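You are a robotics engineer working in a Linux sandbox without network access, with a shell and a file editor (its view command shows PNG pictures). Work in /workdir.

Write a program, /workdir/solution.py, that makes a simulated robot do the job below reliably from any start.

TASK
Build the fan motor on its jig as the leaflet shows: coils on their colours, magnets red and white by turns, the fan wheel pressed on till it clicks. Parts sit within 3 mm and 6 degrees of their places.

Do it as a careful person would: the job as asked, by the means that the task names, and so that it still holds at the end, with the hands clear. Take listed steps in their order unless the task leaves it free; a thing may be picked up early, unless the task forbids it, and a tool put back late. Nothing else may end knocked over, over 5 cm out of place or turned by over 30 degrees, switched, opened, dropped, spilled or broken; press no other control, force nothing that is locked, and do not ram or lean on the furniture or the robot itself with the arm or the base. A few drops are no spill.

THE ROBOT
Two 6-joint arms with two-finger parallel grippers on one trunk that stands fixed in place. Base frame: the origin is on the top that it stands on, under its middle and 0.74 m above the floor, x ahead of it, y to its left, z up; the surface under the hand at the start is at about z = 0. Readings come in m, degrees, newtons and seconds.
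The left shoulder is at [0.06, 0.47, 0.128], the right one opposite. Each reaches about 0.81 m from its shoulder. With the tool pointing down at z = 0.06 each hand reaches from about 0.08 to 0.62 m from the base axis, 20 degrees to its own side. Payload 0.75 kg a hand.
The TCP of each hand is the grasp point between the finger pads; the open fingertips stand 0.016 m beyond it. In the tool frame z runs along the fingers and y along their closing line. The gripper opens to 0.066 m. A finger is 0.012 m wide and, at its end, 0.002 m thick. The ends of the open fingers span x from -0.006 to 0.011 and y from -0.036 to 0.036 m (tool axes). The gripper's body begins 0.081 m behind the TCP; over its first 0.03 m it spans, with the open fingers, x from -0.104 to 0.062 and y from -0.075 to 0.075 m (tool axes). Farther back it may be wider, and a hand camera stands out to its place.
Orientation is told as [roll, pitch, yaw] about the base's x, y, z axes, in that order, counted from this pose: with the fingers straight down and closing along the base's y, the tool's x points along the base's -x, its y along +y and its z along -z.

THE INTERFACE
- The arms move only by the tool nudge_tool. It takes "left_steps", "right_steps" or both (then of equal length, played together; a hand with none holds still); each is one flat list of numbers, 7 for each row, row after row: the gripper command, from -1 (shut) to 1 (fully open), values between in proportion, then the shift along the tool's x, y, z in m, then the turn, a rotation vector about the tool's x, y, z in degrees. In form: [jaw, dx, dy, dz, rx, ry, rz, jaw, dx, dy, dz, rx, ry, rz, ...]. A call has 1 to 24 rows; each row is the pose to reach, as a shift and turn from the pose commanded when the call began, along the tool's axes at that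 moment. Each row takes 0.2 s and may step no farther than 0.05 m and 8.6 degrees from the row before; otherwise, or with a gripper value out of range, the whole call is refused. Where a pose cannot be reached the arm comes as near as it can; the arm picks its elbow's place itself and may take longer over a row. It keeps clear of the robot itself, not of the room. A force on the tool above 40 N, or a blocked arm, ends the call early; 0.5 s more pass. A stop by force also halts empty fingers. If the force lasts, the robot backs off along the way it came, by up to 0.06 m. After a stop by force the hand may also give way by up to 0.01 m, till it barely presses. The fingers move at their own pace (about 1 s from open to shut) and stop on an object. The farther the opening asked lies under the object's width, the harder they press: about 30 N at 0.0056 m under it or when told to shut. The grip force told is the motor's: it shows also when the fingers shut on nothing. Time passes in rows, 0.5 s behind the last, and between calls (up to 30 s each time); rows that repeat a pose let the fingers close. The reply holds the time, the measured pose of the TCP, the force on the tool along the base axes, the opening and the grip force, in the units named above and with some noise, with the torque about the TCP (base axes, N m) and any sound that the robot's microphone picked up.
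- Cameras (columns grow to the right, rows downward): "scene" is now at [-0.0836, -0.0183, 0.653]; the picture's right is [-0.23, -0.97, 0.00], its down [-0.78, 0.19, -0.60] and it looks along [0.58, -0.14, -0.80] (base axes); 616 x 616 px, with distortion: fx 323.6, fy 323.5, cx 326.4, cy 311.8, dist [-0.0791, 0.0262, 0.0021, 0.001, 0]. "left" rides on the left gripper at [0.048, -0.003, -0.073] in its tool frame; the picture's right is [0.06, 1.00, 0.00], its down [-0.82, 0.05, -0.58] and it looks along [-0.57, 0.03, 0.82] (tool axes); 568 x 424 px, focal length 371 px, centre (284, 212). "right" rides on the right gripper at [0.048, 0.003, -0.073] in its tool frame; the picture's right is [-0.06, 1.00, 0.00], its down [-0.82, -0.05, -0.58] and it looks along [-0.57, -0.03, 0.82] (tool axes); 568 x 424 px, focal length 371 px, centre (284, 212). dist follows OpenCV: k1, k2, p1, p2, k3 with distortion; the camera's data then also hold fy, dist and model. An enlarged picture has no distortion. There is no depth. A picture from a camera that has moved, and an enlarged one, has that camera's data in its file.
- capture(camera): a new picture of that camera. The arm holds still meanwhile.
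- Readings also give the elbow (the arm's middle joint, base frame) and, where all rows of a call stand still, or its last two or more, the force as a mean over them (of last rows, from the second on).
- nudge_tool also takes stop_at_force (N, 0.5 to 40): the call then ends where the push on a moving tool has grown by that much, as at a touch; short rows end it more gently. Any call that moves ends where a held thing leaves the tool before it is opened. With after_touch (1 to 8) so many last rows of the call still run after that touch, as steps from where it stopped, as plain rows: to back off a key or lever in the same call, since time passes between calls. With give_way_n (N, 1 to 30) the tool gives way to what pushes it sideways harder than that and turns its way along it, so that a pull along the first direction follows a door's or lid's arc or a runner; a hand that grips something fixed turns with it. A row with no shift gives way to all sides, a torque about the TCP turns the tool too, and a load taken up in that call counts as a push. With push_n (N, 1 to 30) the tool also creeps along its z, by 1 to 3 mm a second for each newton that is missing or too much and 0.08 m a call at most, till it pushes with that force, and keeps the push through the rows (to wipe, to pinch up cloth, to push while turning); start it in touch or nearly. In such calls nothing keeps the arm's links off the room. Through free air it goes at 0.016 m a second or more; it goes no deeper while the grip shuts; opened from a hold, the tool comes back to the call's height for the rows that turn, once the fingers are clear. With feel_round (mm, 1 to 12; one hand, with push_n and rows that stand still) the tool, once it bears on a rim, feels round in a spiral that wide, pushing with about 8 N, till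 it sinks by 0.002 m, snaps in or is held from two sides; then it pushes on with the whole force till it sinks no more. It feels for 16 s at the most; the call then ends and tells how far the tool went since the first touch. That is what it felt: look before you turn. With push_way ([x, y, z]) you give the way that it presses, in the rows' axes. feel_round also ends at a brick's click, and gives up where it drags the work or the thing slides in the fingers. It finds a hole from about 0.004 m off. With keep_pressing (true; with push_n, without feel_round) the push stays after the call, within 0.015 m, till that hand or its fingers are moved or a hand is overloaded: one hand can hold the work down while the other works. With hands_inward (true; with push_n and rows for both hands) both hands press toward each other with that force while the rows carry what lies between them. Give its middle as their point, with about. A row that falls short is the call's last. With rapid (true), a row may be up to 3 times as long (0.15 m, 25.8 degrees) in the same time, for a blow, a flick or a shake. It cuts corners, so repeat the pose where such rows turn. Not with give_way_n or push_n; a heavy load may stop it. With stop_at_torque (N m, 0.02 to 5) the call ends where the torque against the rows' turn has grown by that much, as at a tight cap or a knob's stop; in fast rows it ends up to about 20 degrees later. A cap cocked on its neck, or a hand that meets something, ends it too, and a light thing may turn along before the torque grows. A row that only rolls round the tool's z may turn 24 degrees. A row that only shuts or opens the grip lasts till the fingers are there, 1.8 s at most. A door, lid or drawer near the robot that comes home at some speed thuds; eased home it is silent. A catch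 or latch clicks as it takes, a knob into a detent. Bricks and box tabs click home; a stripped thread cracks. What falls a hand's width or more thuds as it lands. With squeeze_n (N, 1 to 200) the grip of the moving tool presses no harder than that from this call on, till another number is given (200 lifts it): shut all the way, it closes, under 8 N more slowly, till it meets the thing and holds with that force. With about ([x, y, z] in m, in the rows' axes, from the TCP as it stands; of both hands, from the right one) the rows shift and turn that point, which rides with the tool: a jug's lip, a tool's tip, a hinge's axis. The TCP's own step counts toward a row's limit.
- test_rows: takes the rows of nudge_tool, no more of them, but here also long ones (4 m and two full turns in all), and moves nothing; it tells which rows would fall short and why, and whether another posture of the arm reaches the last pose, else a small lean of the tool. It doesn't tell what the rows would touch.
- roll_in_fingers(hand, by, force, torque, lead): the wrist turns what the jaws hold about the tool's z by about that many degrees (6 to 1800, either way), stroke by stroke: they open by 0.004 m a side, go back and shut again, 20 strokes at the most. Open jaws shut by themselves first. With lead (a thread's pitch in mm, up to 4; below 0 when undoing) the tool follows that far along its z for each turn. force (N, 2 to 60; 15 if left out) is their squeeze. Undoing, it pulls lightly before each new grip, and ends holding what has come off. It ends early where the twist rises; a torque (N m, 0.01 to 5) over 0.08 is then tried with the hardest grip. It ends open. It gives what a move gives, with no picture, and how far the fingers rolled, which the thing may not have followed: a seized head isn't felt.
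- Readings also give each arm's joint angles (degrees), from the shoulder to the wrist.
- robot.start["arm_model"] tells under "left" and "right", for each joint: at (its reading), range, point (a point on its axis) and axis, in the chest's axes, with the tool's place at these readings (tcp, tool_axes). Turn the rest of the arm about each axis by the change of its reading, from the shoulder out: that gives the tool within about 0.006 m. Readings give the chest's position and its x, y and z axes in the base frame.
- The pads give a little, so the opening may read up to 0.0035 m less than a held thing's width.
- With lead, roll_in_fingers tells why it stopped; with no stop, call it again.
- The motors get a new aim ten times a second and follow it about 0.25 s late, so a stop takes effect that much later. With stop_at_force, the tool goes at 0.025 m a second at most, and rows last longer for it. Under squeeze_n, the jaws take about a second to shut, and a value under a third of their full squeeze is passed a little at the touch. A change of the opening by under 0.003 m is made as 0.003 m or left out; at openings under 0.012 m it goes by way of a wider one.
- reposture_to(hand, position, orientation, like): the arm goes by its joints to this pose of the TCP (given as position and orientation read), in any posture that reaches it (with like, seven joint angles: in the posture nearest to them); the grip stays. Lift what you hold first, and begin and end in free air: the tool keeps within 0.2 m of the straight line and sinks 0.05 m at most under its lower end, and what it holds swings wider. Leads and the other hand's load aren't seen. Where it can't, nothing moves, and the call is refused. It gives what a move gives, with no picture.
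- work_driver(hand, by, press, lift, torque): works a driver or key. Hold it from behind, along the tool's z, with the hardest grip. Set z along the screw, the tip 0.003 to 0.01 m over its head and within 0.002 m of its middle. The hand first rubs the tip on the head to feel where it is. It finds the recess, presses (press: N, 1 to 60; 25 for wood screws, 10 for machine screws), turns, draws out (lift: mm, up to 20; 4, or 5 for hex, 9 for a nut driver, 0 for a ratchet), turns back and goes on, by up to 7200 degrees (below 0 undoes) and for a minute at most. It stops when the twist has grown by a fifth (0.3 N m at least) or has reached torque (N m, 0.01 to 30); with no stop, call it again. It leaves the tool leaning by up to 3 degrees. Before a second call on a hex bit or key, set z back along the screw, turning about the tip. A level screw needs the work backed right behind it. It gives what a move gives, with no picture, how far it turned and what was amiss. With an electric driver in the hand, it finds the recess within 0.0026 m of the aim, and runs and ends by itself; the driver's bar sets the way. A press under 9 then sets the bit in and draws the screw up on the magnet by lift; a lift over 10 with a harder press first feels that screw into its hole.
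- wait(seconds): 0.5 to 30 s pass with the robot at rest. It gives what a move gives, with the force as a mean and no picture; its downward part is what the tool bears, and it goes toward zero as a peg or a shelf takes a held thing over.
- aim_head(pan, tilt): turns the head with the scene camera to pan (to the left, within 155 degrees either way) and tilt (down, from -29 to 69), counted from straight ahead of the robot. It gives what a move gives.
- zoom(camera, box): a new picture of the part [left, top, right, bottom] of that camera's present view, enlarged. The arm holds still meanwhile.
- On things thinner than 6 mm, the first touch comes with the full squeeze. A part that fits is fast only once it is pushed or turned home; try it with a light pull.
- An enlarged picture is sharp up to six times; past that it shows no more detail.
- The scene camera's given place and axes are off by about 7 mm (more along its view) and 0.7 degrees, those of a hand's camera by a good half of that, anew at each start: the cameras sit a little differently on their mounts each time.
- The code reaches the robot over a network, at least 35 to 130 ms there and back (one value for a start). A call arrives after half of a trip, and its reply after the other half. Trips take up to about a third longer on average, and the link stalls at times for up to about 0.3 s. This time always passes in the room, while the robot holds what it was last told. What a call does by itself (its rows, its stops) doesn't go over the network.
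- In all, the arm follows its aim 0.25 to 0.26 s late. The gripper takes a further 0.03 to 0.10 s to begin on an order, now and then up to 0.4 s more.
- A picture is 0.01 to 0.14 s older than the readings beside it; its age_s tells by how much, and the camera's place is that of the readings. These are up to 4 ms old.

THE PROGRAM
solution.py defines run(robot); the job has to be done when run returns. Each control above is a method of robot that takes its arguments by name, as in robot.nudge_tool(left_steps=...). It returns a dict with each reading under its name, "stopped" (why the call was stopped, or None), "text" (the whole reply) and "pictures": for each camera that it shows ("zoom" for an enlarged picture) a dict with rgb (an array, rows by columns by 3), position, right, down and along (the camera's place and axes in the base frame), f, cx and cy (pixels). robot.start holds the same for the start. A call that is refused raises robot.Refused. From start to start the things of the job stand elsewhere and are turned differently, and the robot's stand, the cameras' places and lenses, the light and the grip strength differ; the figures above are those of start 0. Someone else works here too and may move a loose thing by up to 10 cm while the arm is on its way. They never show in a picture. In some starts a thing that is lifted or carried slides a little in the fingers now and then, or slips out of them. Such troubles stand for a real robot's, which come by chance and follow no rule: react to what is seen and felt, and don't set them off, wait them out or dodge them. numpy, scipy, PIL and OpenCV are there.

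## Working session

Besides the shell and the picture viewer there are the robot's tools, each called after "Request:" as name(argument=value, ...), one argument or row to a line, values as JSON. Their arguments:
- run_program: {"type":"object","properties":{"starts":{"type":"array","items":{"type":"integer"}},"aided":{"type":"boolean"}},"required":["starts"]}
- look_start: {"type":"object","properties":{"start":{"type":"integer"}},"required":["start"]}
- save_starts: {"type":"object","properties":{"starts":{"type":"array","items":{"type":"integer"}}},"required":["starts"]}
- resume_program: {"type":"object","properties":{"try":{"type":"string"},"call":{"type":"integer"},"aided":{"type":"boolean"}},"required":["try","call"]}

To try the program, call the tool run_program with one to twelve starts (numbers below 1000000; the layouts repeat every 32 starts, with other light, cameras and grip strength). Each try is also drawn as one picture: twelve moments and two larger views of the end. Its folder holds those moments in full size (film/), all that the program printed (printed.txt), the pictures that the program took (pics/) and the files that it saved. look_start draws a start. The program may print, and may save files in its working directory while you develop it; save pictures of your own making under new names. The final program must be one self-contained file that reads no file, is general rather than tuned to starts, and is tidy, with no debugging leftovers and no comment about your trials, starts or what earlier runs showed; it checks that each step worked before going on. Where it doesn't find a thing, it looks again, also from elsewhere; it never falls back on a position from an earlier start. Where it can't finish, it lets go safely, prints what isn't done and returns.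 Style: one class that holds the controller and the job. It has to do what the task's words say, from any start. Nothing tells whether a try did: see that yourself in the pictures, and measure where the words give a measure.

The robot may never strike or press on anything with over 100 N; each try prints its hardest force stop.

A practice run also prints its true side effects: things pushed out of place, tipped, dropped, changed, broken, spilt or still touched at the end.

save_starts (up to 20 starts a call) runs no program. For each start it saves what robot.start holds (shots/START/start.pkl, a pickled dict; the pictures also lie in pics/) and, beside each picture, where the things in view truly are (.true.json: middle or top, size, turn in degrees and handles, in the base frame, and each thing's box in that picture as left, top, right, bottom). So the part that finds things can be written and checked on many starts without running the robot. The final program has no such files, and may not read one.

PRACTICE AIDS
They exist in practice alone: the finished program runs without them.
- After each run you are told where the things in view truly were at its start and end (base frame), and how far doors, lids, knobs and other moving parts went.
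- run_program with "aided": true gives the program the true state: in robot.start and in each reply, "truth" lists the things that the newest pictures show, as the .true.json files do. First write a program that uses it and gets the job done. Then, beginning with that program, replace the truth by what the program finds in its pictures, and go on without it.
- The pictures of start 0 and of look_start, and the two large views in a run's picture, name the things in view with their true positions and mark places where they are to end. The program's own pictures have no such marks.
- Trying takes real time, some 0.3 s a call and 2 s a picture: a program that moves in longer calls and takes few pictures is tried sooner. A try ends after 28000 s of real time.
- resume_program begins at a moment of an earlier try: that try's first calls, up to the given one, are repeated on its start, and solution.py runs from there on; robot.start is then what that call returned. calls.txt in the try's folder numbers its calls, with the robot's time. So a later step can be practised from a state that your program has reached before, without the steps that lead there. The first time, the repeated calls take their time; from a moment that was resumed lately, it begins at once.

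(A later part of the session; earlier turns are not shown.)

```bash
cd /workdir && cut -c1-220 runs/030_start169/log.txt | head -300
```

```text
#12 survey missing [] [('jig', '[343 -7]', 0), ('fan wheel', '[390 -142]', 9), ('stator board', '[211 93]', -19), ('rotor disc', '[180 -75]', 7), ('white magnet', '[427 -247]', 0), ('red magnet', '[171 -363]', 0), ('whit
#14    gap 26.0 -> 26.1 [-0.8 0.3 0.2]
#15    lock calibrate_camera fingers s1.00 n103 [-0.8 -3.7 -2.9] [-0.1 0.1 0.1]
#16    gap 60.0 -> 60.0 [0.1 0.6 -0.2]
#17    lock calibrate_camera fingers s0.99 n103 [0.1 0.0 -0.3] [-0.1 0.1 -0.1]
#19    lock locate_built jig s0.62 n110 [4.6 -10.5 -4.2] [-2.4 1.2 4.1]
#21    lock locate_built jig s0.59 n113 [2.3 3.4 0.7] [0.4 -0.2 0.6]
#23    lock locate_built jig s0.52 n106 [-2.6 -0.2 0.4] [-0.0 -0.1 -0.1]
#26    gap 26.0 -> 26.1 [-0.9 -0.1 0.5]
#27    lock calibrate_camera fingers s1.00 n103 [7.3 0.0 -10.0] [-0.4 -0.2 -0.1]
#28    gap 60.0 -> 60.0 [-0.5 -0.2 -0.2]
#29    lock calibrate_camera fingers s1.00 n103 [0.1 -0.0 -0.1] [0.0 0.0 0.1]
#31    lock locate_built jig s0.98 n157 [-12.0 13.9 2.4] [2.4 2.3 -0.3]
#33    lock locate_built jig s0.97 n204 [0.6 0.4 0.7] [0.0 0.2 0.1]
#35    lock locate_built jig s0.89 n159 [-0.4 0.1 -0.3] [-0.0 0.1 -0.0]
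#39    lock locate_loose stator board s0.98 n246 [-5.5 13.4 7.0] [-0.3 -0.3 -0.3]
#41    lock locate_built jig s0.67 n86 [2.2 -2.4 6.4] [-0.5 -0.4 0.0]
#43    lock locate_loose stator board s0.95 n265 [-1.5 0.6 0.3] [0.1 0.1 0.1]
#43 PICK stator board left [205 110 0] cost 0.2 lean 8 pick -80 place -60 lift 0 t=108
#45    lock locate_loose stator board s0.98 n187 [-0.4 -0.5 1.5] [-0.0 -0.0 0.0]
#46    settle 1 [0.1 -1.0 -0.6]
#47    gap 0.0 -> 15.1 [0.2 -0.1 1.0]
#49    lock locate_held stator board s0.93 n151 [-0.2 1.1 0.5] [-0.2 0.0 -0.0]
#53    lock locate_held stator board s0.93 n152 [-0.6 1.0 0.5] [-0.2 -0.1 -0.0]
#54    lock locate_held_from_head jig s0.84 n209 [4.9 -0.0 -7.1] [-0.2 0.2 0.0]
#54    lock locate_held_from_head stator board s0.13 n47 [0.6 0.2 0.2] [-0.0 -0.0 -0.0]
#57    settle 3 [0.1 -0.5 1.7]
#58    lock locate_held stator board s0.95 n154 [-0.7 0.9 0.7] [-0.6 0.6 -0.1]
#59    lock locate_held_from_head jig s0.80 n203 [4.9 0.0 -7.0] [-0.2 0.2 0.0]
#59    lock locate_held_from_head stator board s0.13 n48 [1.1 0.6 0.4] [-0.2 0.0 -0.1]
#69    settle 10 [1.0 -1.3 3.1]
#73    lower 4 floor 0 [1.4 -1.4 15.0] F [-0.3, 2.7, 10.0]
#74    lock locate_held stator board s0.96 n149 [-1.5 0.4 0.9] [-3.9 4.1 -1.6]
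#75    lock locate_held_from_head jig s0.79 n207 [4.9 0.0 -7.0] [-0.2 0.2 0.0]
#75    lock locate_held_from_head stator board s0.15 n51 [0.8 1.1 0.2] [0.0 -0.0 0.0]
#85    settle 10 [1.9 -0.6 2.8]
#87    lower 2 floor 0 [1.8 -0.5 16.2] F [2.0, -1.6, 16.1]
#88    lock locate_held stator board s0.94 n141 [-2.1 -0.7 0.4] [-8.5 6.8 -3.8]
#89    lock locate_held_from_head jig s0.73 n190 [4.8 0.0 -7.0] [-0.2 0.2 0.0]
#89    lock locate_held_from_head stator board s0.16 n54 [0.8 1.2 0.2] [0.2 -0.1 0.2]
#99    settle 10 [1.4 -0.6 3.0]
#101    lower 2 floor 0 [1.3 -0.5 16.5] F [0.9, 0.8, 16.0]
#102    lock locate_held stator board s0.95 n139 [-2.8 -1.7 -0.4] [-13.5 9.2 -5.1]
#103    lock locate_held_from_head jig s0.66 n173 [5.1 0.0 -7.1] [-0.3 0.1 0.0]
#103    lock locate_held_from_head stator board s0.16 n54 [0.5 1.4 0.0] [-0.1 0.1 -0.1]
#113    settle 10 [1.9 1.9 3.5]
#115    lower 2 floor 0 [1.9 1.3 16.8] F [-0.8, 5.0, 23.3]
#116    lock locate_held stator board s0.26 n41 [-2.6 -2.2 -0.8] [-10.5 4.3 -5.5]
#116    lock locate_held stator board s0.98 n146 [-1.3 -2.4 -1.2] [-4.1 3.9 -1.7]
#117    lock locate_held_from_head jig s0.77 n202 [4.9 0.0 -7.1] [-0.2 0.2 0.0]
#117    lock locate_held_from_head stator board s0.15 n50 [0.5 1.8 0.2] [0.0 -0.2 0.0]
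#127    settle 10 [0.0 -0.9 3.9]
#129    lower 2 floor 0 [0.1 -1.0 17.3] F [-2.9, 7.5, 26.0]
#130    lock locate_held stator board s0.18 n26 [-5.5 -4.6 -1.9] [-7.5 0.8 -2.5]
#130    lock locate_held stator board s0.98 n145 [-1.2 -2.6 -1.5] [-2.4 4.9 -2.1]
#131    lock locate_held_from_head jig s0.58 n152 [4.8 -0.0 -6.9] [-0.2 0.1 -0.0]
#131    lock locate_held_from_head stator board s0.14 n46 [0.6 1.7 0.1] [-0.1 -0.0 -0.1]
#141    settle 10 [0.3 -1.3 3.3]
#143    lower 2 floor 0 [0.4 -1.3 16.8] F [-3.5, 11.1, 25.3]
#144    lock locate_held stator board s0.18 n25 [-4.7 -2.5 5.7] [3.5 2.1 0.3]
#144    lock locate_held stator board s0.98 n147 [-0.7 -0.9 -1.0] [-3.0 4.5 -3.1]
#145    lock locate_held_from_head jig s0.48 n126 [5.1 -0.1 -6.2] [-0.3 -0.6 -0.1]
#145    lock locate_held_from_head stator board s0.13 n44 [0.9 1.7 0.3] [0.0 -0.0 -0.1]
#155    settle 10 [2.7 -1.4 3.7]
#157    lower 2 floor 0 [2.7 -1.4 17.2] F [8.4, -12.4, 32.1]
#158    lock locate_held stator board s0.14 n23 [-2.9 -2.7 -0.1] [3.1 1.5 -1.4]
#158    lock locate_held stator board s0.97 n151 [-1.0 -0.8 -1.5] [-2.6 5.1 -0.5]
#159    lock locate_held_from_head jig s0.42 n111 [5.1 0.0 -6.5] [-0.1 -0.4 0.1]
#159    lock locate_held_from_head stator board s0.11 n37 [0.5 0.5 0.1] [-0.0 0.1 -0.1]
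#169    settle 10 [-1.9 -0.4 3.3]
#171    lower 2 floor 0 [-1.8 -0.2 16.8] F [-3.7, 11.3, 32.9]
#172    lock locate_held stator board s0.16 n22 [-5.3 -6.1 2.3] [0.5 -0.1 -1.8]
#172    lock locate_held stator board s0.96 n154 [-1.4 -0.4 -1.5] [-1.2 6.4 2.7]
#173    lock locate_held_from_head jig s0.46 n127 [5.4 0.1 -7.9] [-0.2 0.2 0.0]
#173    lock locate_held_from_head stator board s0.10 n34 [-0.6 -0.6 -0.3] [-0.0 0.8 -0.1]
#177   TEXT nudge_tool stopped in row 1 (left hand): the force on the tool passed its limit at 40 N (the readings are from after the stop); the commanded pose is now the measured one ['stopped in row 1 (left hand): the f
#177 PRINT Trouble: the left arm was stopped: stopped in row 1 (left hand): the force on the tool passed its limit at 40 N (the readings are from after the stop); the commanded pose is now the measured one.
#177 FREE_HANDS [('left', 'stator board', 24.4), ('right', None, 66.1)]
#178 SETDOWN stator board [210 170]
#179   TEXT nudge_tool stopped in row 6 (left hand): the held thing left the tool; the commanded pose is now the measured one ['stopped in row 6 (left hand): the held thing left the tool; the commanded pose is now the me
#179 PRINT Trouble: the left arm was stopped: stopped in row 6 (left hand): the held thing left the tool; the commanded pose is now the measured one.
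#179 FREE_HANDS [('left', 'stator board', 0.0), ('right', None, 66.1)]
#180    gap 5.0 -> 6.1 [0.0 0.0 0.0]
#188 HUNTED stator board [204 178 18] -> [('[279.6 85.7 13.2]', '', 38, 14, 0.86, [([0.278, 0.083, 0.031], [0.0, 0.063], -50.0, 15)])]  t=342
#200 survey missing [] [('jig', '[343 -7]', 0), ('stator board', '[280 86]', 38), ('fan wheel', '[390 -142]', 9), ('rotor disc', '[180 -75]', 7), ('white magnet', '[427 -247]', 0), ('white magnet', '[301 -298]', 0), ('re
#203    lock locate_loose stator board s0.90 n185 [-2.8 1.4 1.5] [-0.0 0.1 1.0]
#206    lock locate_built jig s0.34 n48 [2.8 -1.4 1.4] [-0.3 -0.4 -0.2]
#208    lock locate_built jig s0.56 n87 [-1.2 -0.7 -0.3] [-0.1 -0.2 -0.3]
#211    lock locate_loose stator board s0.22 n46 [11.8 -16.9 2.9] [-0.8 4.2 20.3]
#211 PRINT Trouble: the stator board is not where it was seen.
#211 FREE_HANDS [('left', None, 27.8), ('right', None, 66.1)]
#218 HUNTED stator board [277 87 15] -> [('[329.1 34.1 23.6]', '', 33, 6, 0.96, [([0.331, 0.027, 0.036], [0.012, 0.06], -56.0, 7)])]  t=478
#230 survey missing [] [('jig', '[343 -7]', 0), ('stator board', '[329 34]', 33), ('fan wheel', '[390 -142]', 9), ('rotor disc', '[180 -75]', 7), ('white magnet', '[427 -247]', 0), ('white magnet', '[301 -298]', 0), ('re
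#233    lock locate_loose stator board s0.97 n226 [-2.8 -0.5 1.5] [-0.3 1.0 -0.0]
#235    lock locate_built jig s0.75 n88 [0.5 0.4 0.0] [-0.1 -0.2 0.1]
#238    lock locate_loose stator board s0.97 n230 [-0.9 -0.5 0.1] [0.0 0.1 -0.0]
#238 PICK stator board left [325 33 25] cost 0.3 lean 8 pick -40 place -73 lift 0 t=571
#240    lock locate_loose stator board s0.97 n175 [0.3 -0.3 1.2] [0.0 -0.1 0.0]
#250    settle 10 [0.0 -0.1 -2.9]
#251    gap 0.0 -> 14.8 [-0.1 -0.1 -0.0]
#253    lock locate_held stator board s0.93 n143 [1.6 -1.4 -0.0] [-0.3 -0.2 0.1]
#257    lock locate_held stator board s0.94 n144 [0.6 -2.0 0.3] [-0.4 0.1 0.1]
#258    lock locate_held_from_head jig s0.86 n216 [4.8 -0.0 -7.0] [-0.2 0.2 0.0]
#258    lock locate_held_from_head stator board s0.13 n45 [0.0 0.1 0.2] [0.1 -0.1 -0.0]
#259    settle 1 [-0.2 0.3 0.8]
#260    lock locate_held stator board s0.93 n142 [0.4 -2.3 0.4] [-2.1 0.8 -0.6]
#261    lock locate_held_from_head jig s0.84 n214 [4.9 -0.0 -7.0] [-0.2 0.2 0.0]
#261    lock locate_held_from_head stator board s0.14 n51 [-0.1 0.5 0.1] [0.2 -0.3 -0.0]
#268    settle 7 [0.7 -0.6 2.3]
#270    lower 2 floor 0 [0.7 -0.6 15.7] F [-0.9, 1.6, 14.7]
#271    lock locate_held stator board s0.93 n143 [0.4 -3.7 0.7] [-8.7 1.1 -3.8]
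#272    lock locate_held_from_head jig s0.82 n211 [4.9 -0.0 -7.0] [-0.2 0.2 0.0]
#272    lock locate_held_from_head stator board s0.14 n49 [-0.0 1.2 -0.1] [0.0 -0.1 0.0]
#282    settle 10 [0.6 -0.9 2.7]
#284    lower 2 floor 0 [0.7 -0.8 16.1] F [-2.6, 5.2, 12.7]
#285    lock locate_held stator board s0.94 n148 [-0.0 -4.4 -0.1] [-13.3 3.4 -4.8]
#286    lock locate_held_from_head jig s0.79 n205 [4.9 -0.0 -7.0] [-0.2 0.2 0.0]
#286    lock locate_held_from_head stator board s0.16 n55 [-0.6 1.2 -0.1] [0.1 -0.3 0.1]
#296    settle 10 [0.9 -0.8 3.2]
#298    lower 2 floor 0 [1.0 -0.7 16.7] F [-0.8, 2.1, 19.3]
#299    lock locate_held stator board s0.96 n160 [-0.6 -5.1 -1.1] [-17.3 6.3 -5.8]
#300    lock locate_held_from_head jig s0.70 n184 [5.0 0.0 -7.1] [-0.2 0.2 0.0]
#300    lock locate_held_from_head stator board s0.15 n52 [-0.6 1.5 -0.2] [0.1 -0.2 -0.0]
#310    settle 10 [1.8 1.1 3.7]
#312    lower 2 floor 0 [1.9 0.8 17.3] F [0.3, 3.4, 23.0]
#313    lock locate_held stator board s0.20 n31 [-2.0 -5.5 -0.6] [-11.3 -1.5 -5.3]
#313    lock locate_held stator board s0.97 n158 [-0.1 -2.3 -0.9] [-4.1 3.5 -1.5]
#314    lock locate_held_from_head jig s0.74 n191 [5.0 0.0 -7.2] [-0.2 0.2 0.0]
#314    lock locate_held_from_head stator board s0.15 n49 [-0.9 2.1 -0.2] [0.1 -0.4 -0.0]
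#324    settle 10 [0.0 -2.2 4.0]
#326    lower 2 floor 0 [-0.1 -2.1 17.4] F [3.9, -9.1, 27.6]
#327    lock locate_held stator board s0.22 n35 [-2.7 -6.7 -1.8] [-10.8 -1.0 -4.8]
#327    lock locate_held stator board s0.98 n152 [-1.0 -0.7 -1.0] [-3.1 4.0 -0.8]
#328    lock locate_held_from_head jig s0.60 n157 [4.9 0.0 -7.1] [-0.1 0.2 0.0]
#328    lock locate_held_from_head stator board s0.16 n55 [-1.2 2.2 -0.2] [0.1 -0.2 0.0]
#338    settle 10 [0.1 1.1 4.7]
#340    lower 2 floor 0 [0.1 1.2 18.0] F [-5.2, 12.9, 29.8]
#341    lock locate_held stator board s0.18 n27 [-1.5 -1.6 1.6] [3.2 -1.1 -2.8]
#341    lock locate_held stator board s0.98 n149 [0.5 -2.7 -1.0] [-3.5 4.0 -1.1]
#342    lock locate_held_from_head jig s0.50 n129 [5.1 -0.0 -6.7] [-0.2 -0.3 -0.0]
#342    lock locate_held_from_head stator board s0.39 n139 [-2.2 -8.8 -1.4] [-0.1 0.3 0.3]
#352 PRINT Trouble: the left hand does not get to its place.
#352 FREE_HANDS [('left', 'stator board', 21.5), ('right', None, 66.1)]
#353 SETDOWN stator board [210 170]
#355   TEXT nudge_tool stopped in row 3 (left hand): the held thing left the tool; the commanded pose is now the measured one ['stopped in row 3 (left hand): the held thing left the tool; the commanded pose is now the me
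#355 PRINT Trouble: the left arm was stopped: stopped in row 3 (left hand): the held thing left the tool; the commanded pose is now the measured one.
#355 FREE_HANDS [('left', 'stator board', 0.0), ('right', None, 66.1)]
#356    gap 5.0 -> 1.4 [-1.4 2.4 -0.9]
#360    lock locate_built jig s0.51 n84 [0.5 1.9 -0.8] [0.2 0.1 0.2]
#360    lock confirm stator board s0.20 n65 [1.9 4.3 1.0] [-2.0 2.1 8.7]
#360 NOT SEATED stator board [312.5 34.7 22.0] 0 []
#363    lock locate_built jig s0.39 n31 [-0.5 -0.3 0.1] [-0.2 0.0 0.1]
#363    lock confirm stator board s0.21 n47 [-6.5 -2.9 0.5] [-1.0 -2.8 -4.9]
#363 NOT SEATED stator board [312.5 34.7 22.0] 0 []
#366    lock locate_built jig s0.66 n70 [-7.6 1.1 1.1] [-0.4 0.4 -0.4]
#366    lock confirm stator board s0.13 n36 [4.2 5.3 0.4] [-2.1 2.1 -2.1]
#366 NOT SEATED stator board [312.5 34.7 22.0] 0 []
#366 HUNTED stator board [312 35 22] -> [('[336.9 3.6 19.1]', '', 16, 1, 0.67, [([0.344, 0.0, 0.029], [0.012, 0.047], -74.0, 0)])]  t=728
#378 survey missing [] [('jig', '[343 -7]', 0), ('stator board', '[337 4]', 16), ('fan wheel', '[390 -142]', 9), ('rotor disc', '[180 -75]', 7), ('white magnet', '[427 -247]', 0), ('white magnet', '[301 -298]', 0), ('red
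#381    lock locate_loose stator board s0.89 n202 [5.8 -1.0 -1.0] [1.2 -0.4 -0.2]
#383    lock locate_built jig s0.66 n78 [3.8 0.2 1.2] [-0.3 -0.4 0.1]
#386    lock locate_loose stator board s0.92 n208 [-3.6 0.0 -1.0] [0.2 0.3 -0.0]
#386 PICK stator board left [339 3 17] cost 0.2 lean 8 pick -50 place -66 lift 0 t=794
#388    lock locate_loose stator board s0.96 n170 [0.2 -1.4 1.6] [-0.0 -0.1 -0.0]
#398    settle 10 [-0.7 0.5 -3.5]
#399    gap 0.0 -> 15.1 [-0.2 0.5 -0.0]
#401    lock locate_held stator board s0.95 n143 [0.8 -0.9 -0.3] [-0.2 -0.3 0.2]
#404    lock locate_held stator board s0.95 n143 [0.5 -1.0 -0.3] [-0.3 -0.2 0.2]
#405    lock locate_held_from_head jig s0.87 n218 [4.8 -0.0 -7.0] [-0.2 0.2 0.0]
#405    lock locate_held_from_head stator board s0.65 n218 [1.0 -8.7 -1.3] [0.4 0.1 0.2]
#413    settle 8 [0.2 0.2 -1.8]
#414    lock locate_held stator board s0.93 n139 [0.3 -1.1 -0.3] [-0.3 0.9 1.4]
#415    lock locate_held_from_head jig s0.77 n199 [4.8 -0.0 -7.0] [-0.2 0.3 0.0]
#415    lock locate_held_from_head stator board s0.66 n235 [1.6 -8.7 -1.2] [0.4 0.0 0.2]
#417    settle 2 [0.8 -0.1 1.6]
#419    lower 2 floor 0 [1.4 -0.3 14.0] F [0.6, 2.4, 14.3]
#420    lock locate_held stator board s0.94 n134 [-0.2 -1.1 -0.7] [0.1 3.8 1.9]
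#421    lock locate_held_from_head jig s0.72 n190 [4.8 -0.0 -7.0] [-0.2 0.3 0.0]
#421    lock locate_held_from_head stator board s0.66 n238 [1.8 -8.6 -1.1] [0.4 -0.0 0.2]
#431    settle 10 [1.2 0.1 1.2]
#433    lower 2 floor 0 [1.3 -0.1 14.3] F [3.5, 0.1, 17.5]
#434    lock locate_held stator board s0.93 n137 [-0.8 -1.1 -1.2] [0.4 6.5 3.2]
#435    lock locate_held_from_head jig s0.69 n184 [4.9 -0.0 -7.0] [-0.1 0.2 0.0]
#435    lock locate_held_from_head stator board s0.63 n228 [1.6 -8.5 -1.1] [0.4 0.1 0.2]
#440    settle 5 [0.9 0.4 1.6]
#442    lower 2 floor 0 [1.1 0.2 14.5] F [-0.6, 2.0, 18.8]
#443    lock locate_held stator board s0.27 n41 [-0.9 -2.0 1.6] [6.4 4.7 2.1]
#443    lock locate_held stator board s0.94 n142 [-2.0 8.5 0.6] [-0.5 2.3 1.2]
#444    lock locate_held_from_head jig s0.70 n187 [4.9 -0.0 -6.9] [-0.1 0.2 0.0]
#444    lock locate_held_from_head stator board s0.59 n212 [1.5 -8.6 -1.1] [0.3 0.1 0.2]
#454    settle 10 [1.9 1.2 1.7]
#456    lower 2 floor 0 [2.1 0.7 13.9] F [-0.7, 6.0, 21.7]
#457    lock locate_held stator board s0.24 n34 [-1.3 -0.6 5.9] [6.6 3.1 2.1]
#457    lock locate_held stator board s0.95 n143 [-2.1 8.5 0.4] [-0.4 3.2 -0.2]
#458    lock locate_held_from_head jig s0.75 n200 [4.9 -0.0 -7.0] [-0.1 0.3 0.0]
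#458    lock locate_held_from_head stator board s0.60 n214 [1.6 -8.7 -1.1] [0.5 0.2 0.2]
#468    settle 10 [0.0 -1.7 1.7]
#470    lower 2 floor 0 [0.1 -1.7 14.8] F [-2.3, 4.4, 20.7]
#471    lock locate_held stator board s0.20 n30 [-2.3 -2.4 3.2] [-2.7 4.2 3.0]
#471    lock locate_held stator board s0.95 n143 [-2.1 8.7 0.4] [0.2 2.1 -0.4]
#472    lock locate_held_from_head jig s0.80 n211 [4.8 -0.0 -7.0] [-0.1 0.3 0.0]
#472    lock locate_held_from_head stator board s0.52 n186 [1.7 -8.8 -0.9] [0.5 0.1 0.2]
#477    settle 5 [0.7 -0.1 1.9]
#480    lower 3 floor 0 [0.9 -0.1 14.1] F [-1.3, 6.8, 24.6]
#481    lock locate_held stator board s0.19 n27 [-2.2 -3.3 2.9] [0.0 4.5 2.5]
#481    lock locate_held stator board s0.97 n139 [-2.5 8.6 0.1] [-0.2 3.0 -0.8]
#482    lock locate_held_from_head jig s0.79 n209 [4.8 -0.0 -7.0] [-0.2 0.2 0.0]
#482    lock locate_held_from_head stator board s0.48 n171 [1.7 -8.4 -0.9] [0.5 0.1 0.2]
#492    settle 10 [2.9 -1.1 2.1]
#494    lower 2 floor 0 [2.8 -1.2 15.7] F [3.0, -1.6, 23.4]
#495    lock locate_held stator board s0.19 n29 [-2.4 -2.3 1.4] [0.3 1.9 3.2]
#495    lock locate_held stator board s0.96 n139 [-2.1 8.5 0.4] [0.0 0.9 -0.1]
#496    lock locate_held_from_head jig s0.80 n209 [4.8 -0.0 -7.0] [-0.2 0.2 0.0]
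#496    lock locate_held_from_head stator board s0.46 n164 [1.9 -8.4 -0.8] [0.6 -0.1 0.2]
#506    settle 10 [-2.9 2.1 -3.1]
#508    lower 2 floor 0 [-2.7 2.0 10.0] F [-7.3, 14.3, 28.3]
#510    lock locate_held stator board s0.20 n30 [-2.1 -3.9 2.6] [-4.6 6.9 4.1]
#510    lock locate_held stator board s0.94 n153 [-0.9 6.6 1.9] [-7.7 -3.5 2.5]
#511    lock locate_held_from_head jig s0.79 n202 [4.8 -0.0 -7.0] [-0.2 0.3 0.0]
#511    lock locate_held_from_head stator board s0.41 n139 [1.5 -9.1 -0.8] [0.3 0.0 -0.0]
#521 PRINT Trouble: the left hand does not get to its place.
#521 FREE_HANDS [('left', 'stator board', 18.6), ('right', None, 66.1)]
#522 SETDOWN stator board [210 170]
#524   TEXT nudge_tool stopped in row 3 (left hand): the force on the tool passed its limit at 40 N (the readings are from after the stop); the commanded pose is now the measured one ['stopped in row 3 (left hand): the f
#524 PRINT Trouble: the left arm was stopped: stopped in row 3 (left hand): the force on the tool passed its limit at 40 N (the readings are from after the stop); the commanded pose is now the measured one.
#524 FREE_HANDS [('left', 'stator board', 0.0), ('right', None, 66.1)]
#525    gap 5.0 -> 5.8 [-6.6 3.6 5.2]
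#528 PRINT Not done: stator board on the jig, red coil on the stator board, red coil on the stator board, red coil on the stator board, yellow coil on the stator board, yellow coil on the stator board, yellow coil on the
#528 left cal [-0.8 -0.3 1.5 1.2 0.9 3.1 -1.2 -2.3] [7.3 -1.7 -1.2 4.0 1.0 0.3] bias [-0.62 0.96 0.52 0.18 -1.25 -0.04]
#528 right cal [0.2 0.1 -0.1 -3.4 0.7 0.3 0.1 -0.1] [-2.0 -1.2 -0.3 -0.4 0.1 0.1] bias [-0.00 0.01 -0.11 -0.02 0.01 0.02]
#528 PRINT t=926 built 1 clicked False notseated 3 setdown 3
```

```bash
cd /workdir && cat src/a_geometry.py src/b_vision.py
```

```text
"""Builds the fan motor on its jig, step by step as the leaflet shows.

Every part is found by fitting a model of its edges to the camera pictures. The same fits
calibrate each arm as it works, and a friction model lets the soft joints settle on a pose.
Lengths are in metres, angles in degrees, poses are 4 x 4 matrices in the base frame.
"""
import re
from itertools import islice, product
from types import SimpleNamespace as NS

import cv2
import numpy as np
from numpy.linalg import inv, norm
from scipy.linalg import block_diag
from scipy.spatial.transform import Rotation

# ---------------------------------------------------------------- geometry

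UP = np.array([0.0, 0.0, 1.0])
FINGERS_DOWN = np.diag([-1.0, 1.0, -1.0])


def rot_x(angle):
    c, s = np.cos(np.radians(angle)), np.sin(np.radians(angle))
    return np.array([[1, 0, 0], [0, c, -s], [0, s, c]])


def rot_y(angle):
    c, s = np.cos(np.radians(angle)), np.sin(np.radians(angle))
    return np.array([[c, 0, s], [0, 1, 0], [-s, 0, c]])


def rot_z(angle):
    c, s = np.cos(np.radians(angle)), np.sin(np.radians(angle))
    return np.array([[c, -s, 0], [s, c, 0], [0, 0, 1]])


def pose(place=(0, 0, 0), axes=np.eye(3)):
    T = np.eye(4)
    T[:3, :3], T[:3, 3] = axes, place
    return T


def upright(x, y, z=0.0, yaw=0.0):
    return pose((x, y, z), rot_z(yaw))


def shifted(T, by):
    return pose(T[:3, 3] + by, T[:3, :3])


def apply(T, points):
    return np.asarray(points, float) @ T[:3, :3].T + T[:3, 3]


def difference(A, B):
    """Shift and rotation vector (radians) that take pose B to pose A."""
    return np.r_[A[:3, 3] - B[:3, 3], Rotation.from_matrix(A[:3, :3] @ B[:3, :3].T).as_rotvec()]


def changed(T, step):
    """The inverse of difference()."""
    return pose(T[:3, 3] + step[:3], Rotation.from_rotvec(step[3:]).as_matrix() @ T[:3, :3])


def direction(angle):
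    return rot_z(angle)[:, 0]


def bearing_of(vector):
    return np.degrees(np.arctan2(vector[1], vector[0]))


def yaw_of(T):
    return bearing_of(T[:3, 0])


def tilt_of(T):
    return np.degrees(np.arccos(np.clip(T[2, 2], -1, 1)))


def tipped(toward, angle):
    """Axes tipped over by an angle toward a heading."""
    return rot_z(toward) @ rot_y(angle) @ rot_z(-toward)


def wrapped(angle, period=360.0):
    return (angle + period / 2) % period - period / 2


def whole_turns(angle, period):
    """The multiple of a period that is nearest to an angle."""
    return angle - wrapped(angle, period) if period else 0


def without(things, *unwanted):
    return [thing for thing in things if all(thing is not other for other in unwanted)]


def apart(A, B):
    """Level distance between two poses."""
    return norm(A[:2, 3] - B[:2, 3])


def clearance(points, cylinders):
    """The least distance from the points to upright cylinders (x, y, radius, top)."""
    beside = norm(points[:, None, :2] - cylinders[:, :2], axis=2) - cylinders[:, 2]
    return np.maximum(beside, points[:, 2:] - cylinders[:, 3]).min()


def cylinders_of(things):
    """The bench and the solid bodies of the things, as upright cylinders (x, y, radius, top)."""
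    return np.array([(0, 0, 1, -0.003)] + [(*apply(thing.T, (x, y, 0))[:2], radius, thing.T[2, 3] + top)
                                           for thing in things for x, y, radius, _, top in thing.model.solids])


def tool_axes(heading, lean):
    """Fingers down, the camera looking along the heading, the fingertips leaning that way."""
    return rot_z(heading) @ rot_y(-lean) @ FINGERS_DOWN


# ---------------------------------------------------------------- the arms

SHOULDER = {"left": np.array([0.06, 0.47, 0.128]), "right": np.array([0.06, -0.47, 0.128])}
UPPER_ARM, ELBOW_OFFSET, FOREARM, HAND = 0.30585, 11.227, 0.3, 0.19974
MAX_GAP = 0.066
TIP = np.array([0.0042, 0.0, 0.016])      # between the fingertips, in the tool frame
SAG = np.array([0, -1.5, -2.7, -2.0, -2.0, 0])      # degrees of command per unit of load()
FRICTION = np.array([0.27, 0.72, 0.45, 0.05, 0.05, 0.25])       # degrees of command that it takes up
DEAD_ZONE = np.array([0.04, 0.08, 0.1, 0.05, 0.05, 0.1])
COMPLIANCE = np.array([0.5, 0.153, 0.275, 0.2, 0.2, 0])     # degrees for each N m
PICK_ROOM, RELEASE_ROOM = 0.012, 0.005      # by how much the fingers stand wider than the part
PRESS_FORCES = (6, 12, 18, 24, 30, 35, 64)      # newtons; the robot's force stop ends the last at about 42
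# An arm's calibration: joint offsets, flex of two joints, base shift, tool shift and turn.
CALIBRATION_SIGMA = np.r_[1.2, 0.8, 1.0, 3.0, 2.5, 2.5, 1.0, 1.5,
                          0.012, 0.012, 0.003, [0.0008] * 3, [0.25] * 3]


def forward(side, q):
    """Tool pose at the joint angles: waist, shoulder, elbow, roll, pitch, twist."""
    waist = rot_z(q[0])
    forearm = waist @ rot_y(q[1] + q[2] - 90)
    axes = forearm @ rot_x(q[3]) @ rot_y(q[4]) @ rot_x(q[5]) @ rot_y(90)
    elbow = SHOULDER[side] + UPPER_ARM * waist @ rot_y(q[1] + ELBOW_OFFSET)[:, 2]
    return pose(elbow + FOREARM * forearm[:, 0] + HAND * axes[:, 2], axes)


def inverse(side, T):
    """Joint angles for a tool pose; beyond its reach the arm is stretched toward it."""
    wrist = T[:3, 3] - HAND * T[:3, 2] - SHOULDER[side]
    cos = (wrist @ wrist - UPPER_ARM ** 2 - FOREARM ** 2) / (2 * UPPER_ARM * FOREARM)
    bend = np.arccos(np.clip(cos, -1, 1))
    slant = np.arctan2(norm(wrist[:2]), wrist[2]) - np.arctan2(
        FOREARM * np.sin(bend), UPPER_ARM + FOREARM * np.cos(bend))
    q = [bearing_of(wrist), np.degrees(slant) - ELBOW_OFFSET, np.degrees(bend) + ELBOW_OFFSET]
    M = (rot_z(q[0]) @ rot_y(q[1] + q[2] - 90)).T @ T[:3, :3] @ rot_y(-90)
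    return np.r_[q, np.degrees([np.arctan2(M[1, 0], -M[2, 0]), np.arccos(np.clip(M[0, 0], -1, 1)),
                                np.arctan2(M[0, 1], M[0, 2])])]


def load(q):
    """Gravity's torque on each joint, in kg m."""
    forearm = rot_y(q[1] + q[2] - 90)
    rolled = forearm @ rot_x(q[3])
    hand = np.cross(0.07 * (rolled @ rot_y(q[4]))[:, 0], -UP)
    elbow = 1.05 * FOREARM * forearm[0, 0] + hand[1]
    shoulder = elbow + 1.9 * UPPER_ARM * np.sin(np.radians(q[1] + ELBOW_OFFSET))
    return np.array([0, shoulder, elbow, hand @ forearm[:, 0], hand @ rolled[:, 1], 0])


def joint_errors(calibration, q):
    return calibration[:6] + np.r_[0, calibration[6:8], 0, 0, 0] * load(q)


def tool_error(calibration):
    return changed(np.eye(4), np.r_[calibration[11:14], np.radians(calibration[14:])])


def true_pose(side, calibration, q):
    """Where the tool really is when the joints read q."""
    T = forward(side, q + joint_errors(calibration, q)) @ tool_error(calibration)
    return shifted(T, calibration[8:11])


def joints_for(side, calibration, T):
    """The inverse of true_pose()."""
    q = inverse(side, shifted(T, -calibration[8:11]) @ inv(tool_error(calibration)))
    return q - joint_errors(calibration, q - calibration[:6])


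def command_for(side, q, extra=0):
    """The pose to command so that the joints come to rest at q."""
    return forward(side, q + SAG * load(q) + extra)


def give(side, q, force):
    """The turn of each joint's command that makes the fingertips press with this force."""
    tip = apply(forward(side, q), TIP)
    levers = [(apply(forward(side, q + 0.01 * joint), TIP) - tip) / np.radians(0.01) for joint in np.eye(6)]
    return COMPLIANCE * (np.array(levers) @ force)


# ---------------------------------------------------------------- seeing

# How the colour changes on crossing an edge inward; "any" takes every change.
CUES = {"red": (1, -.5, -.5), "yellow": (.5, .5, -1), "blue": (-.5, -.5, 1),
        "green": (-.5, 1, -.5), "orange": (1, 0, -1), "white": (.33, .33, .33),
        "dark": (-.33, -.33, -.33), "red on green": (.7, -.7, 0),
        "yellow on green": (.7, 0, -.7), "blue on green": (0, -.7, .7), "any": (0, 0, 0)}
HUES = {"red": 0, "orange": 18, "yellow": 46, "green": 140, "blue": 220}
# An edge point: its place, its tangent, the way inward, its cue, its weight, and the least and
# the greatest cosine between the ways outward and to the camera at which it shows.
PLACE, TANGENT, INWARD, CUE, WEIGHT, LEAST, GREATEST = *(slice(k, k + 3) for k in (0, 3, 6, 9)), 12, 13, 14
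ALL_ROUND, NEAR_SIDE, FAR_SIDE, OUTLINE = (-2, 2), (0.03, 2), (-2, -0.03), (-0.1, 0.1)
FAINT = 2.0     # an edge of this many grey levels a pixel counts half
SIZE_DOUBT = 0.00015    # how far an outline may seem to lie from where it is


def circle(radius, z, cue, count, seen=ALL_ROUND, weight=1.0, at=(0, 0)):
    out = np.array([direction(360 * (k + 0.5) / count) for k in range(count)])
    return np.c_[radius * out + (at[0], at[1], z), np.cross(UP, out), -out,
                 np.tile(np.r_[CUES[cue], weight, seen], (count, 1))]


def line(start, end, inward, cue, count, seen=ALL_ROUND, weight=1.0):
    span = np.subtract(end, start)
    return np.c_[start + np.linspace(0.08, 0.92, count)[:, None] * span,
                 np.tile(np.r_[span / norm(span), inward, CUES[cue], weight, seen], (count, 1))]


def rectangle(half_x, half_y, z, cue, count, seen):
    corners = np.array([(1, -1, 1), (1, 1, 1), (-1, 1, 1), (-1, -1, 1)]) * (half_x, half_y, z)
    return np.vstack([line(corners[k], corners[(k + 1) % 4], -direction(90 * k), cue, count, seen)
                      for k in range(4)])


def moved(edges, T):
    turn = T[:3, :3].T
    return np.c_[apply(T, edges[:, PLACE]), edges[:, TANGENT] @ turn, edges[:, INWARD] @ turn, edges[:, 9:]]


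def camera_pose(picture):
    u, _, vt = np.linalg.svd(np.transpose([picture["right"], picture["down"], picture["along"]]))
    return pose(picture["position"], u @ vt)


def view_of(picture):
    image = cv2.GaussianBlur(np.asarray(picture["rgb"], np.float32), (0, 0), 0.7)
    clear = np.zeros(image.shape[:2], np.uint8)
    clear[3:-3, 3:-3] = 1
    return NS(T=camera_pose(picture), image=image, clear=clear, f=picture["f"],
              centre=np.array([picture["cx"], picture["cy"]]) - 0.5)


def project(view, points):
    seen = apply(inv(view.T), points)
    return view.centre + view.f * seen[..., :2] / np.maximum(seen[..., 2:], 1e-3)


def sample(image, pixels, blend=cv2.INTER_LINEAR):
    return cv2.remap(image, np.asarray(pixels, np.float32), None, blend)


def in_picture(view, points):
    return sample(view.clear, project(view, points)[None], cv2.INTER_NEAREST)[0] > 0


def hidden(points, eye, solids):
    """Which points lie behind one of the upright cylinders (x, y, radius, bottom, top)."""
    result, ray = np.zeros(len(points), bool), eye - points + 1e-9
    for x, y, radius, bottom, top in solids:
        ends = np.sort((np.array([bottom, top]) - points[:, 2:]) / ray[:, 2:]).clip(0, 1)
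        start = points[:, :2] - (x, y)
        nearest = (-(start * ray[:, :2]).sum(1) / (ray[:, :2] ** 2).sum(1)).clip(*ends.T)
        result |= (np.diff(ends)[:, 0] > 1e-4) & (
            norm(start + nearest[:, None] * ray[:, :2], axis=1) < radius)
    return result


def own_axes(view, model, T):
    """The part's own axes in the frame T; of a lying one, the end toward the camera is its top."""
    if not model.lying:
        return np.eye(4)
    half_turn = 180 if apply(inv(T), view.T[:3, 3])[0] > 0 else 0
    return upright(0, 0, yaw=half_turn) @ pose((model.length / 2, 0, model.width / 2), rot_y(-90))


def exposed(view, model, T, others=()):
    """The edges that face the camera and that neither the thing itself nor others hide."""
    edges, eye = moved(model.edges, own_axes(view, model, T)), view.T[:3, 3]
    ray = apply(inv(T), eye) - edges[:, PLACE]
    facing = -(ray * edges[:, INWARD]).sum(1) / norm(ray, axis=1)
    keep = (edges[:, LEAST] < facing) & (facing < edges[:, GREATEST])
    for thing in [NS(T=T, model=model), *others]:
        local = inv(thing.T)
        keep &= ~hidden(apply(local @ T, edges[:, PLACE]), apply(local, eye), thing.model.solids)
    return edges[keep]


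def flattened(edges, T, mapping):
    """Where a mapping onto a plane puts the edge points, with their tangents and inward normals there."""
    spots = mapping(apply(T, edges[:, PLACE]))
    along, inward = (mapping(apply(T, edges[:, PLACE] + 1e-4 * edges[:, way])) - spots
                     for way in (TANGENT, INWARD))
    along /= norm(along, axis=1, keepdims=True) + 1e-12
    normal = along[:, ::-1] * (-1, 1)
    return spots, along, normal * np.where((inward * normal).sum(1) < 0, -1, 1)[:, None]


def find_edges(view, edges, T, reach):
    """Looks across each edge, within reach pixels: the pixel found, the normal, the strength."""
    pixels, along, normal = flattened(edges, T, lambda points: project(view, points))
    steps = np.arange(-reach - 1.5, reach + 1.6, 0.5)
    across = pixels[:, None] + steps[:, None] * normal[:, None]
    profile = sum(sample(view.image, across + k * along[:, None]) for k in (-1.5, 0, 1.5)) / 3
    slope, steps = (profile[:, 4:] - profile[:, :-4]) / 2, steps[3:-3]
    slope = np.where(edges[:, CUE].any(1)[:, None], (slope * edges[:, None, CUE]).sum(2),
                     norm(slope, axis=2) / 3 ** 0.5)
    before, here, after = slope[:, :-2], slope[:, 1:-1], slope[:, 2:]
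    peaks = ((here >= before) & (here > after)) * here.clip(0)
    best = np.arange(len(edges)), (peaks * np.exp(-0.8 * (steps / reach) ** 2)).argmax(1)
    bend = np.minimum(before - 2 * here + after, -1e-6)
    offset = (steps + (0.25 * (before - after) / bend).clip(-0.5, 0.5))[best]
    return pixels + offset[:, None] * normal, normal, peaks[best] ** 2 / (peaks[best] ** 2 + FAINT ** 2)


def spread(level, height, tilt, turn):
    """Covariance of a pose from its standard deviations."""
    return np.diag(np.r_[level, level, height, np.radians([tilt, tilt, turn])] ** 2)


def fit(view, model, start, expected, covariance, others=(), reaches=(8, 5, 3, 2)):
    """The pose that lays the model's edges on the picture's, and the share of them that match.

    The size is fitted too, because glare and blur let a small part seem larger or smaller.
    """
    T, size = start, 0.0
    prior = block_diag(inv(covariance), (model.radius / SIZE_DOUBT) ** 2)
    for reach in reaches:
        edges = exposed(view, model, T, others)
        edges = edges[in_picture(view, apply(T, edges[:, PLACE]))] if len(edges) else edges
        if len(edges) < 12:
            return NS(T=expected, covariance=covariance, score=0.0, count=0.0)
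        swell = edges[:, PLACE] * (1, 1, 0)
        found, normal, strength = find_edges(view, edges, T @ np.diag([1 + size, 1 + size, 1, 1]), reach)
        strength *= edges[:, WEIGHT]
        for tolerance in np.maximum(0.5, reach / np.array([2, 4, 8, 16])):
            points = apply(T, edges[:, PLACE] + size * swell)
            seen = apply(inv(view.T), points)
            miss = ((found - project(view, points)) * normal).sum(1)
            slope = np.c_[normal, -(normal * seen[:, :2]).sum(1) / seen[:, 2]]
            slope = (slope * view.f / seen[:, 2:]) @ view.T[:3, :3].T
            slope = np.c_[slope, np.cross(points - T[:3, 3], slope), (slope * (swell @ T[:3, :3].T)).sum(1)]
            weight = strength / (1 + (miss / tolerance) ** 2) / max(1, reach / 3)
            information = prior + slope.T @ (slope * weight[:, None])
            pull = slope.T @ (weight * miss) - prior @ np.r_[difference(T, expected), size]
            step = np.linalg.solve(information, pull)
            T, size = changed(T, step[:6]), size + step[6]
    count = strength[abs(miss) < 1].sum()
    return NS(T=T, covariance=inv(information)[:6, :6], count=count,
              score=count / edges[:, WEIGHT].sum() / model.clarity)


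def search(view, model, T, span, cell, turns=(0,), others=(), count=1):
    """The best poses of a model within a level span round T, seen as from straight above."""
    z = apply(T, (0, 0, model.level))[2]
    half, margin = round(span / cell), round((model.radius + 0.03) / cell)
    steps = cell * np.arange(-half - margin, half + margin + 1)
    pixels = project(view, np.dstack(np.broadcast_arrays(T[0, 3] + steps, T[1, 3] + steps[:, None], z)))
    flat = cv2.GaussianBlur(sample(view.image, pixels), (0, 0), 1.0)
    slope = (cv2.Sobel(flat, -1, 1, 0) + 1j * cv2.Sobel(flat, -1, 0, 1)) / (8 * FAINT)
    slope *= cv2.erode(sample(view.clear, pixels, cv2.INTER_NEAREST), np.ones((5, 5)))[..., None]
    fields = {}
    for cue in map(tuple, np.unique(model.edges[:, CUE], axis=0)):
        field = slope @ np.float32(cue) if any(cue) else (slope ** 2).mean(2)
        fields[cue] = field / (abs(field) + 1)
    size, eye = 2 * half + 1, view.T[:3, 3]

    def cell_of(points):
        return (eye + (points - eye) * (z - eye[2]) / (points[:, 2:] - eye[2]) - T[:3, 3])[:, :2] / cell + margin

    scores = np.zeros((len(turns), size, size), np.float32)
    for score, turn in zip(scores, turns):
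        turned = T @ upright(0, 0, yaw=turn)
        edges = exposed(view, model, turned, others)
        spots, _, normals = flattened(edges, turned, cell_of)
        for (i, j), (x, y), edge in zip(np.round(spots).astype(int).clip(0, 2 * margin), normals, edges):
            way = complex(x, -y) ** (1 if edge[CUE].any() else 2)
            score += (fields[tuple(edge[CUE])][j:j + size, i:i + size] * way).real * float(edge[WEIGHT])
        score /= max(edges[:, WEIGHT].sum(), 1)
    best, found = scores.max(0), []
    for _ in range(count):
        j, i = np.unravel_index(best.argmax(), best.shape)
        turned = T @ upright(0, 0, yaw=turns[scores[:, j, i].argmax()])
        found.append(NS(T=shifted(turned, cell * np.array([i - half, j - half, 0])), score=best[j, i]))
        cv2.circle(best, (int(i), int(j)), round(min(1.5 * model.radius, 0.3 * span) / cell), -1, -1)
    return found


def ring_colour(view, T, radius, z):
    """The colour that the picture shows on a ring round a thing's axis."""
    points = apply(T, circle(radius, z, "any", 24)[:, PLACE])
    pixels = project(view, points[in_picture(view, points)])
    return np.median(sample(view.image, pixels[None])[0], axis=0) if len(pixels) else np.zeros(3)


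def looks_right(view, model, T):
    """Whether the picture shows the model's colour where it should, and no hole where it has none."""
    T, (radius, z) = T @ own_axes(view, model, T), model.patch
    rgb = ring_colour(view, T, radius, z)
    hue, saturation, _ = cv2.cvtColor(np.float32([[rgb / 255]]), cv2.COLOR_RGB2HSV)[0, 0]
    if model.solid and ring_colour(view, T, 0.002, z).sum() < 0.45 * rgb.sum():
        return False
    if model.colour in HUES:
        return saturation > 0.25 and model.colour == min(HUES, key=lambda name: abs(wrapped(HUES[name] - hue)))
    return saturation < 0.35 and (model.colour == "grey" or rgb.sum() > ring_colour(view, T, 0.018, 0).sum())


def grain(view, model, T):
    """The cell size for a search."""
    return max(2 * norm(view.T[:3, 3] - T[:3, 3]) / view.f, model.radius / 50)


def all_turns(model):
    return np.arange(0, model.period or 1, {180: 15, 360: 8}.get(model.period, 4))


def lock(view, model, expected, covariance, span, others=(), turns=(0,)):
    """The best fit near an expected pose, tried from several heights and tilts."""
    cell = grain(view, model, expected)
    draws = np.random.default_rng(0).multivariate_normal(np.zeros(6), covariance, 8)
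    draws[0], draws[:, :2] = 0, 0
    best = NS(T=expected, score=0.0, count=0.0, rank=-1.0)
    for draw in draws:
        for hit in search(view, model, changed(expected, draw), span, cell, turns, others, 3 if model.small else 1):
            result = fit(view, model, hit.T, expected, covariance, others,
                         (6, 4, 3, 2) if model.small else (14, 10, 7, 5, 3, 2))
            result.rank = result.score - 3 * apart(result.T, expected)
            if model.small and span > 0.01 and not looks_right(view, model, result.T):
                continue
            best = max(best, result, key=lambda candidate: candidate.rank)
        if best.score > 0.75:
            break
    return best


def thing_at(T, model, merit=0.0):
    """step: the step whose seat it was put in; lost: it may no longer be at T."""
    return NS(T=T, model=model, kind=model.kind, merit=merit, step=None, lost=False)


def astray(part):
    """Whether a part may be anywhere but upright on the bench."""
    return part.lost or part.model.lying or part.T[2, 3] > 0.004 or tilt_of(part.T) > 5


def recognise(view, models, middle, span):
    """The things of these shapes that rest on the bench within a level span round the middle."""
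    found = []
    for model in models:
        turns = (-4, 0, 4) if model.kind == "jig" else all_turns(model)
        for hit in search(view, model, upright(*middle), span, 0.001 if model.small else 0.0025, turns,
                          count=8 if model.small else 1):
            if hit.score > 0.25:
                result = fit(view, model, hit.T, hit.T, spread(0.005, 0.004, 1, 5), reaches=(6, 4, 3, 2))
                if result.score > 0.55 and looks_right(view, model, result.T):
                    ray = result.T[:3, 3] - view.T[:3, 3]
                    x, y, _ = result.T[:3, 3] - ray * result.T[2, 3] / ray[2]
                    found.append(thing_at(upright(x, y, 0, yaw_of(result.T)), model, result.score + hit.score))
    return found


def cross_check(views, model, T, covariance, others):
    """Fits a pose to one view after the other; its merit is 0 unless two of them can see it."""
    found, scores = NS(T=T, covariance=covariance), []
    for view in views:
        found = fit(view, model, found.T, found.T, found.covariance + spread(0.0015, 0.001, 1, 1),
                    others, (10, 7, 5, 3, 2))
        scores += [found.score] * bool(found.count)
        if not scores or scores[0] < 0.5:
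            return thing_at(T, model)
    return thing_at(found.T, model, np.mean(scores) * (len(scores) >= min(2, len(views))))


def track_down(views, kind, place, others):
    """The part near a place, at any height and in any stance, that suits all the views best; or None."""
    tilt = 25 if MODELS[kind].small else 12
    stances = [(model, np.eye(3)) for model in SHAPES if model.kind == kind]
    stances += [(MODELS[kind], tipped(toward, tilt)) for toward in range(0, 360, 72)]
    candidates = []
    for view, (model, axes), height in product(views, stances, (0.003, 0.018, 0.034)):
        start = pose((*place[:2], height), axes)
        for hit in search(view, model, start, 0.08, grain(view, model, start), all_turns(model), others,
                          5 if model.small else 1):
            found = cross_check([view] + without(views, view), model, hit.T,
                                spread(0.008, 0.008, 3 if model.lying else tilt / 2, 5), others)
            core = np.vstack([circle(model.patch[0], share * model.length, "any", 12) for share in (0.2, 0.8)])
            core = apply(found.T @ own_axes(view, model, found.T), core[:, PLACE])
            if (found.merit > 0.55 and clearance(core, cylinders_of(others)) > -0.001
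                    and looks_right(view, model, found.T)):
                candidates.append(found)
    return max(candidates, key=lambda found: found.merit, default=None)


def overlap(thing, other):
    return apart(thing.T, other.T) < 0.75 * (thing.model.radius + min(other.model.radius, 0.092))


def distinct(found, known):
    """The best of the found things that overlap neither each other nor a known thing."""
    kept = []
    for thing in sorted(found, key=lambda thing: (thing.model.small, -thing.merit)):
        if not any(overlap(thing, other) for other in kept):
            kept.append(thing)
    return [thing for thing in kept if not any(overlap(thing, other) for other in known)]
```

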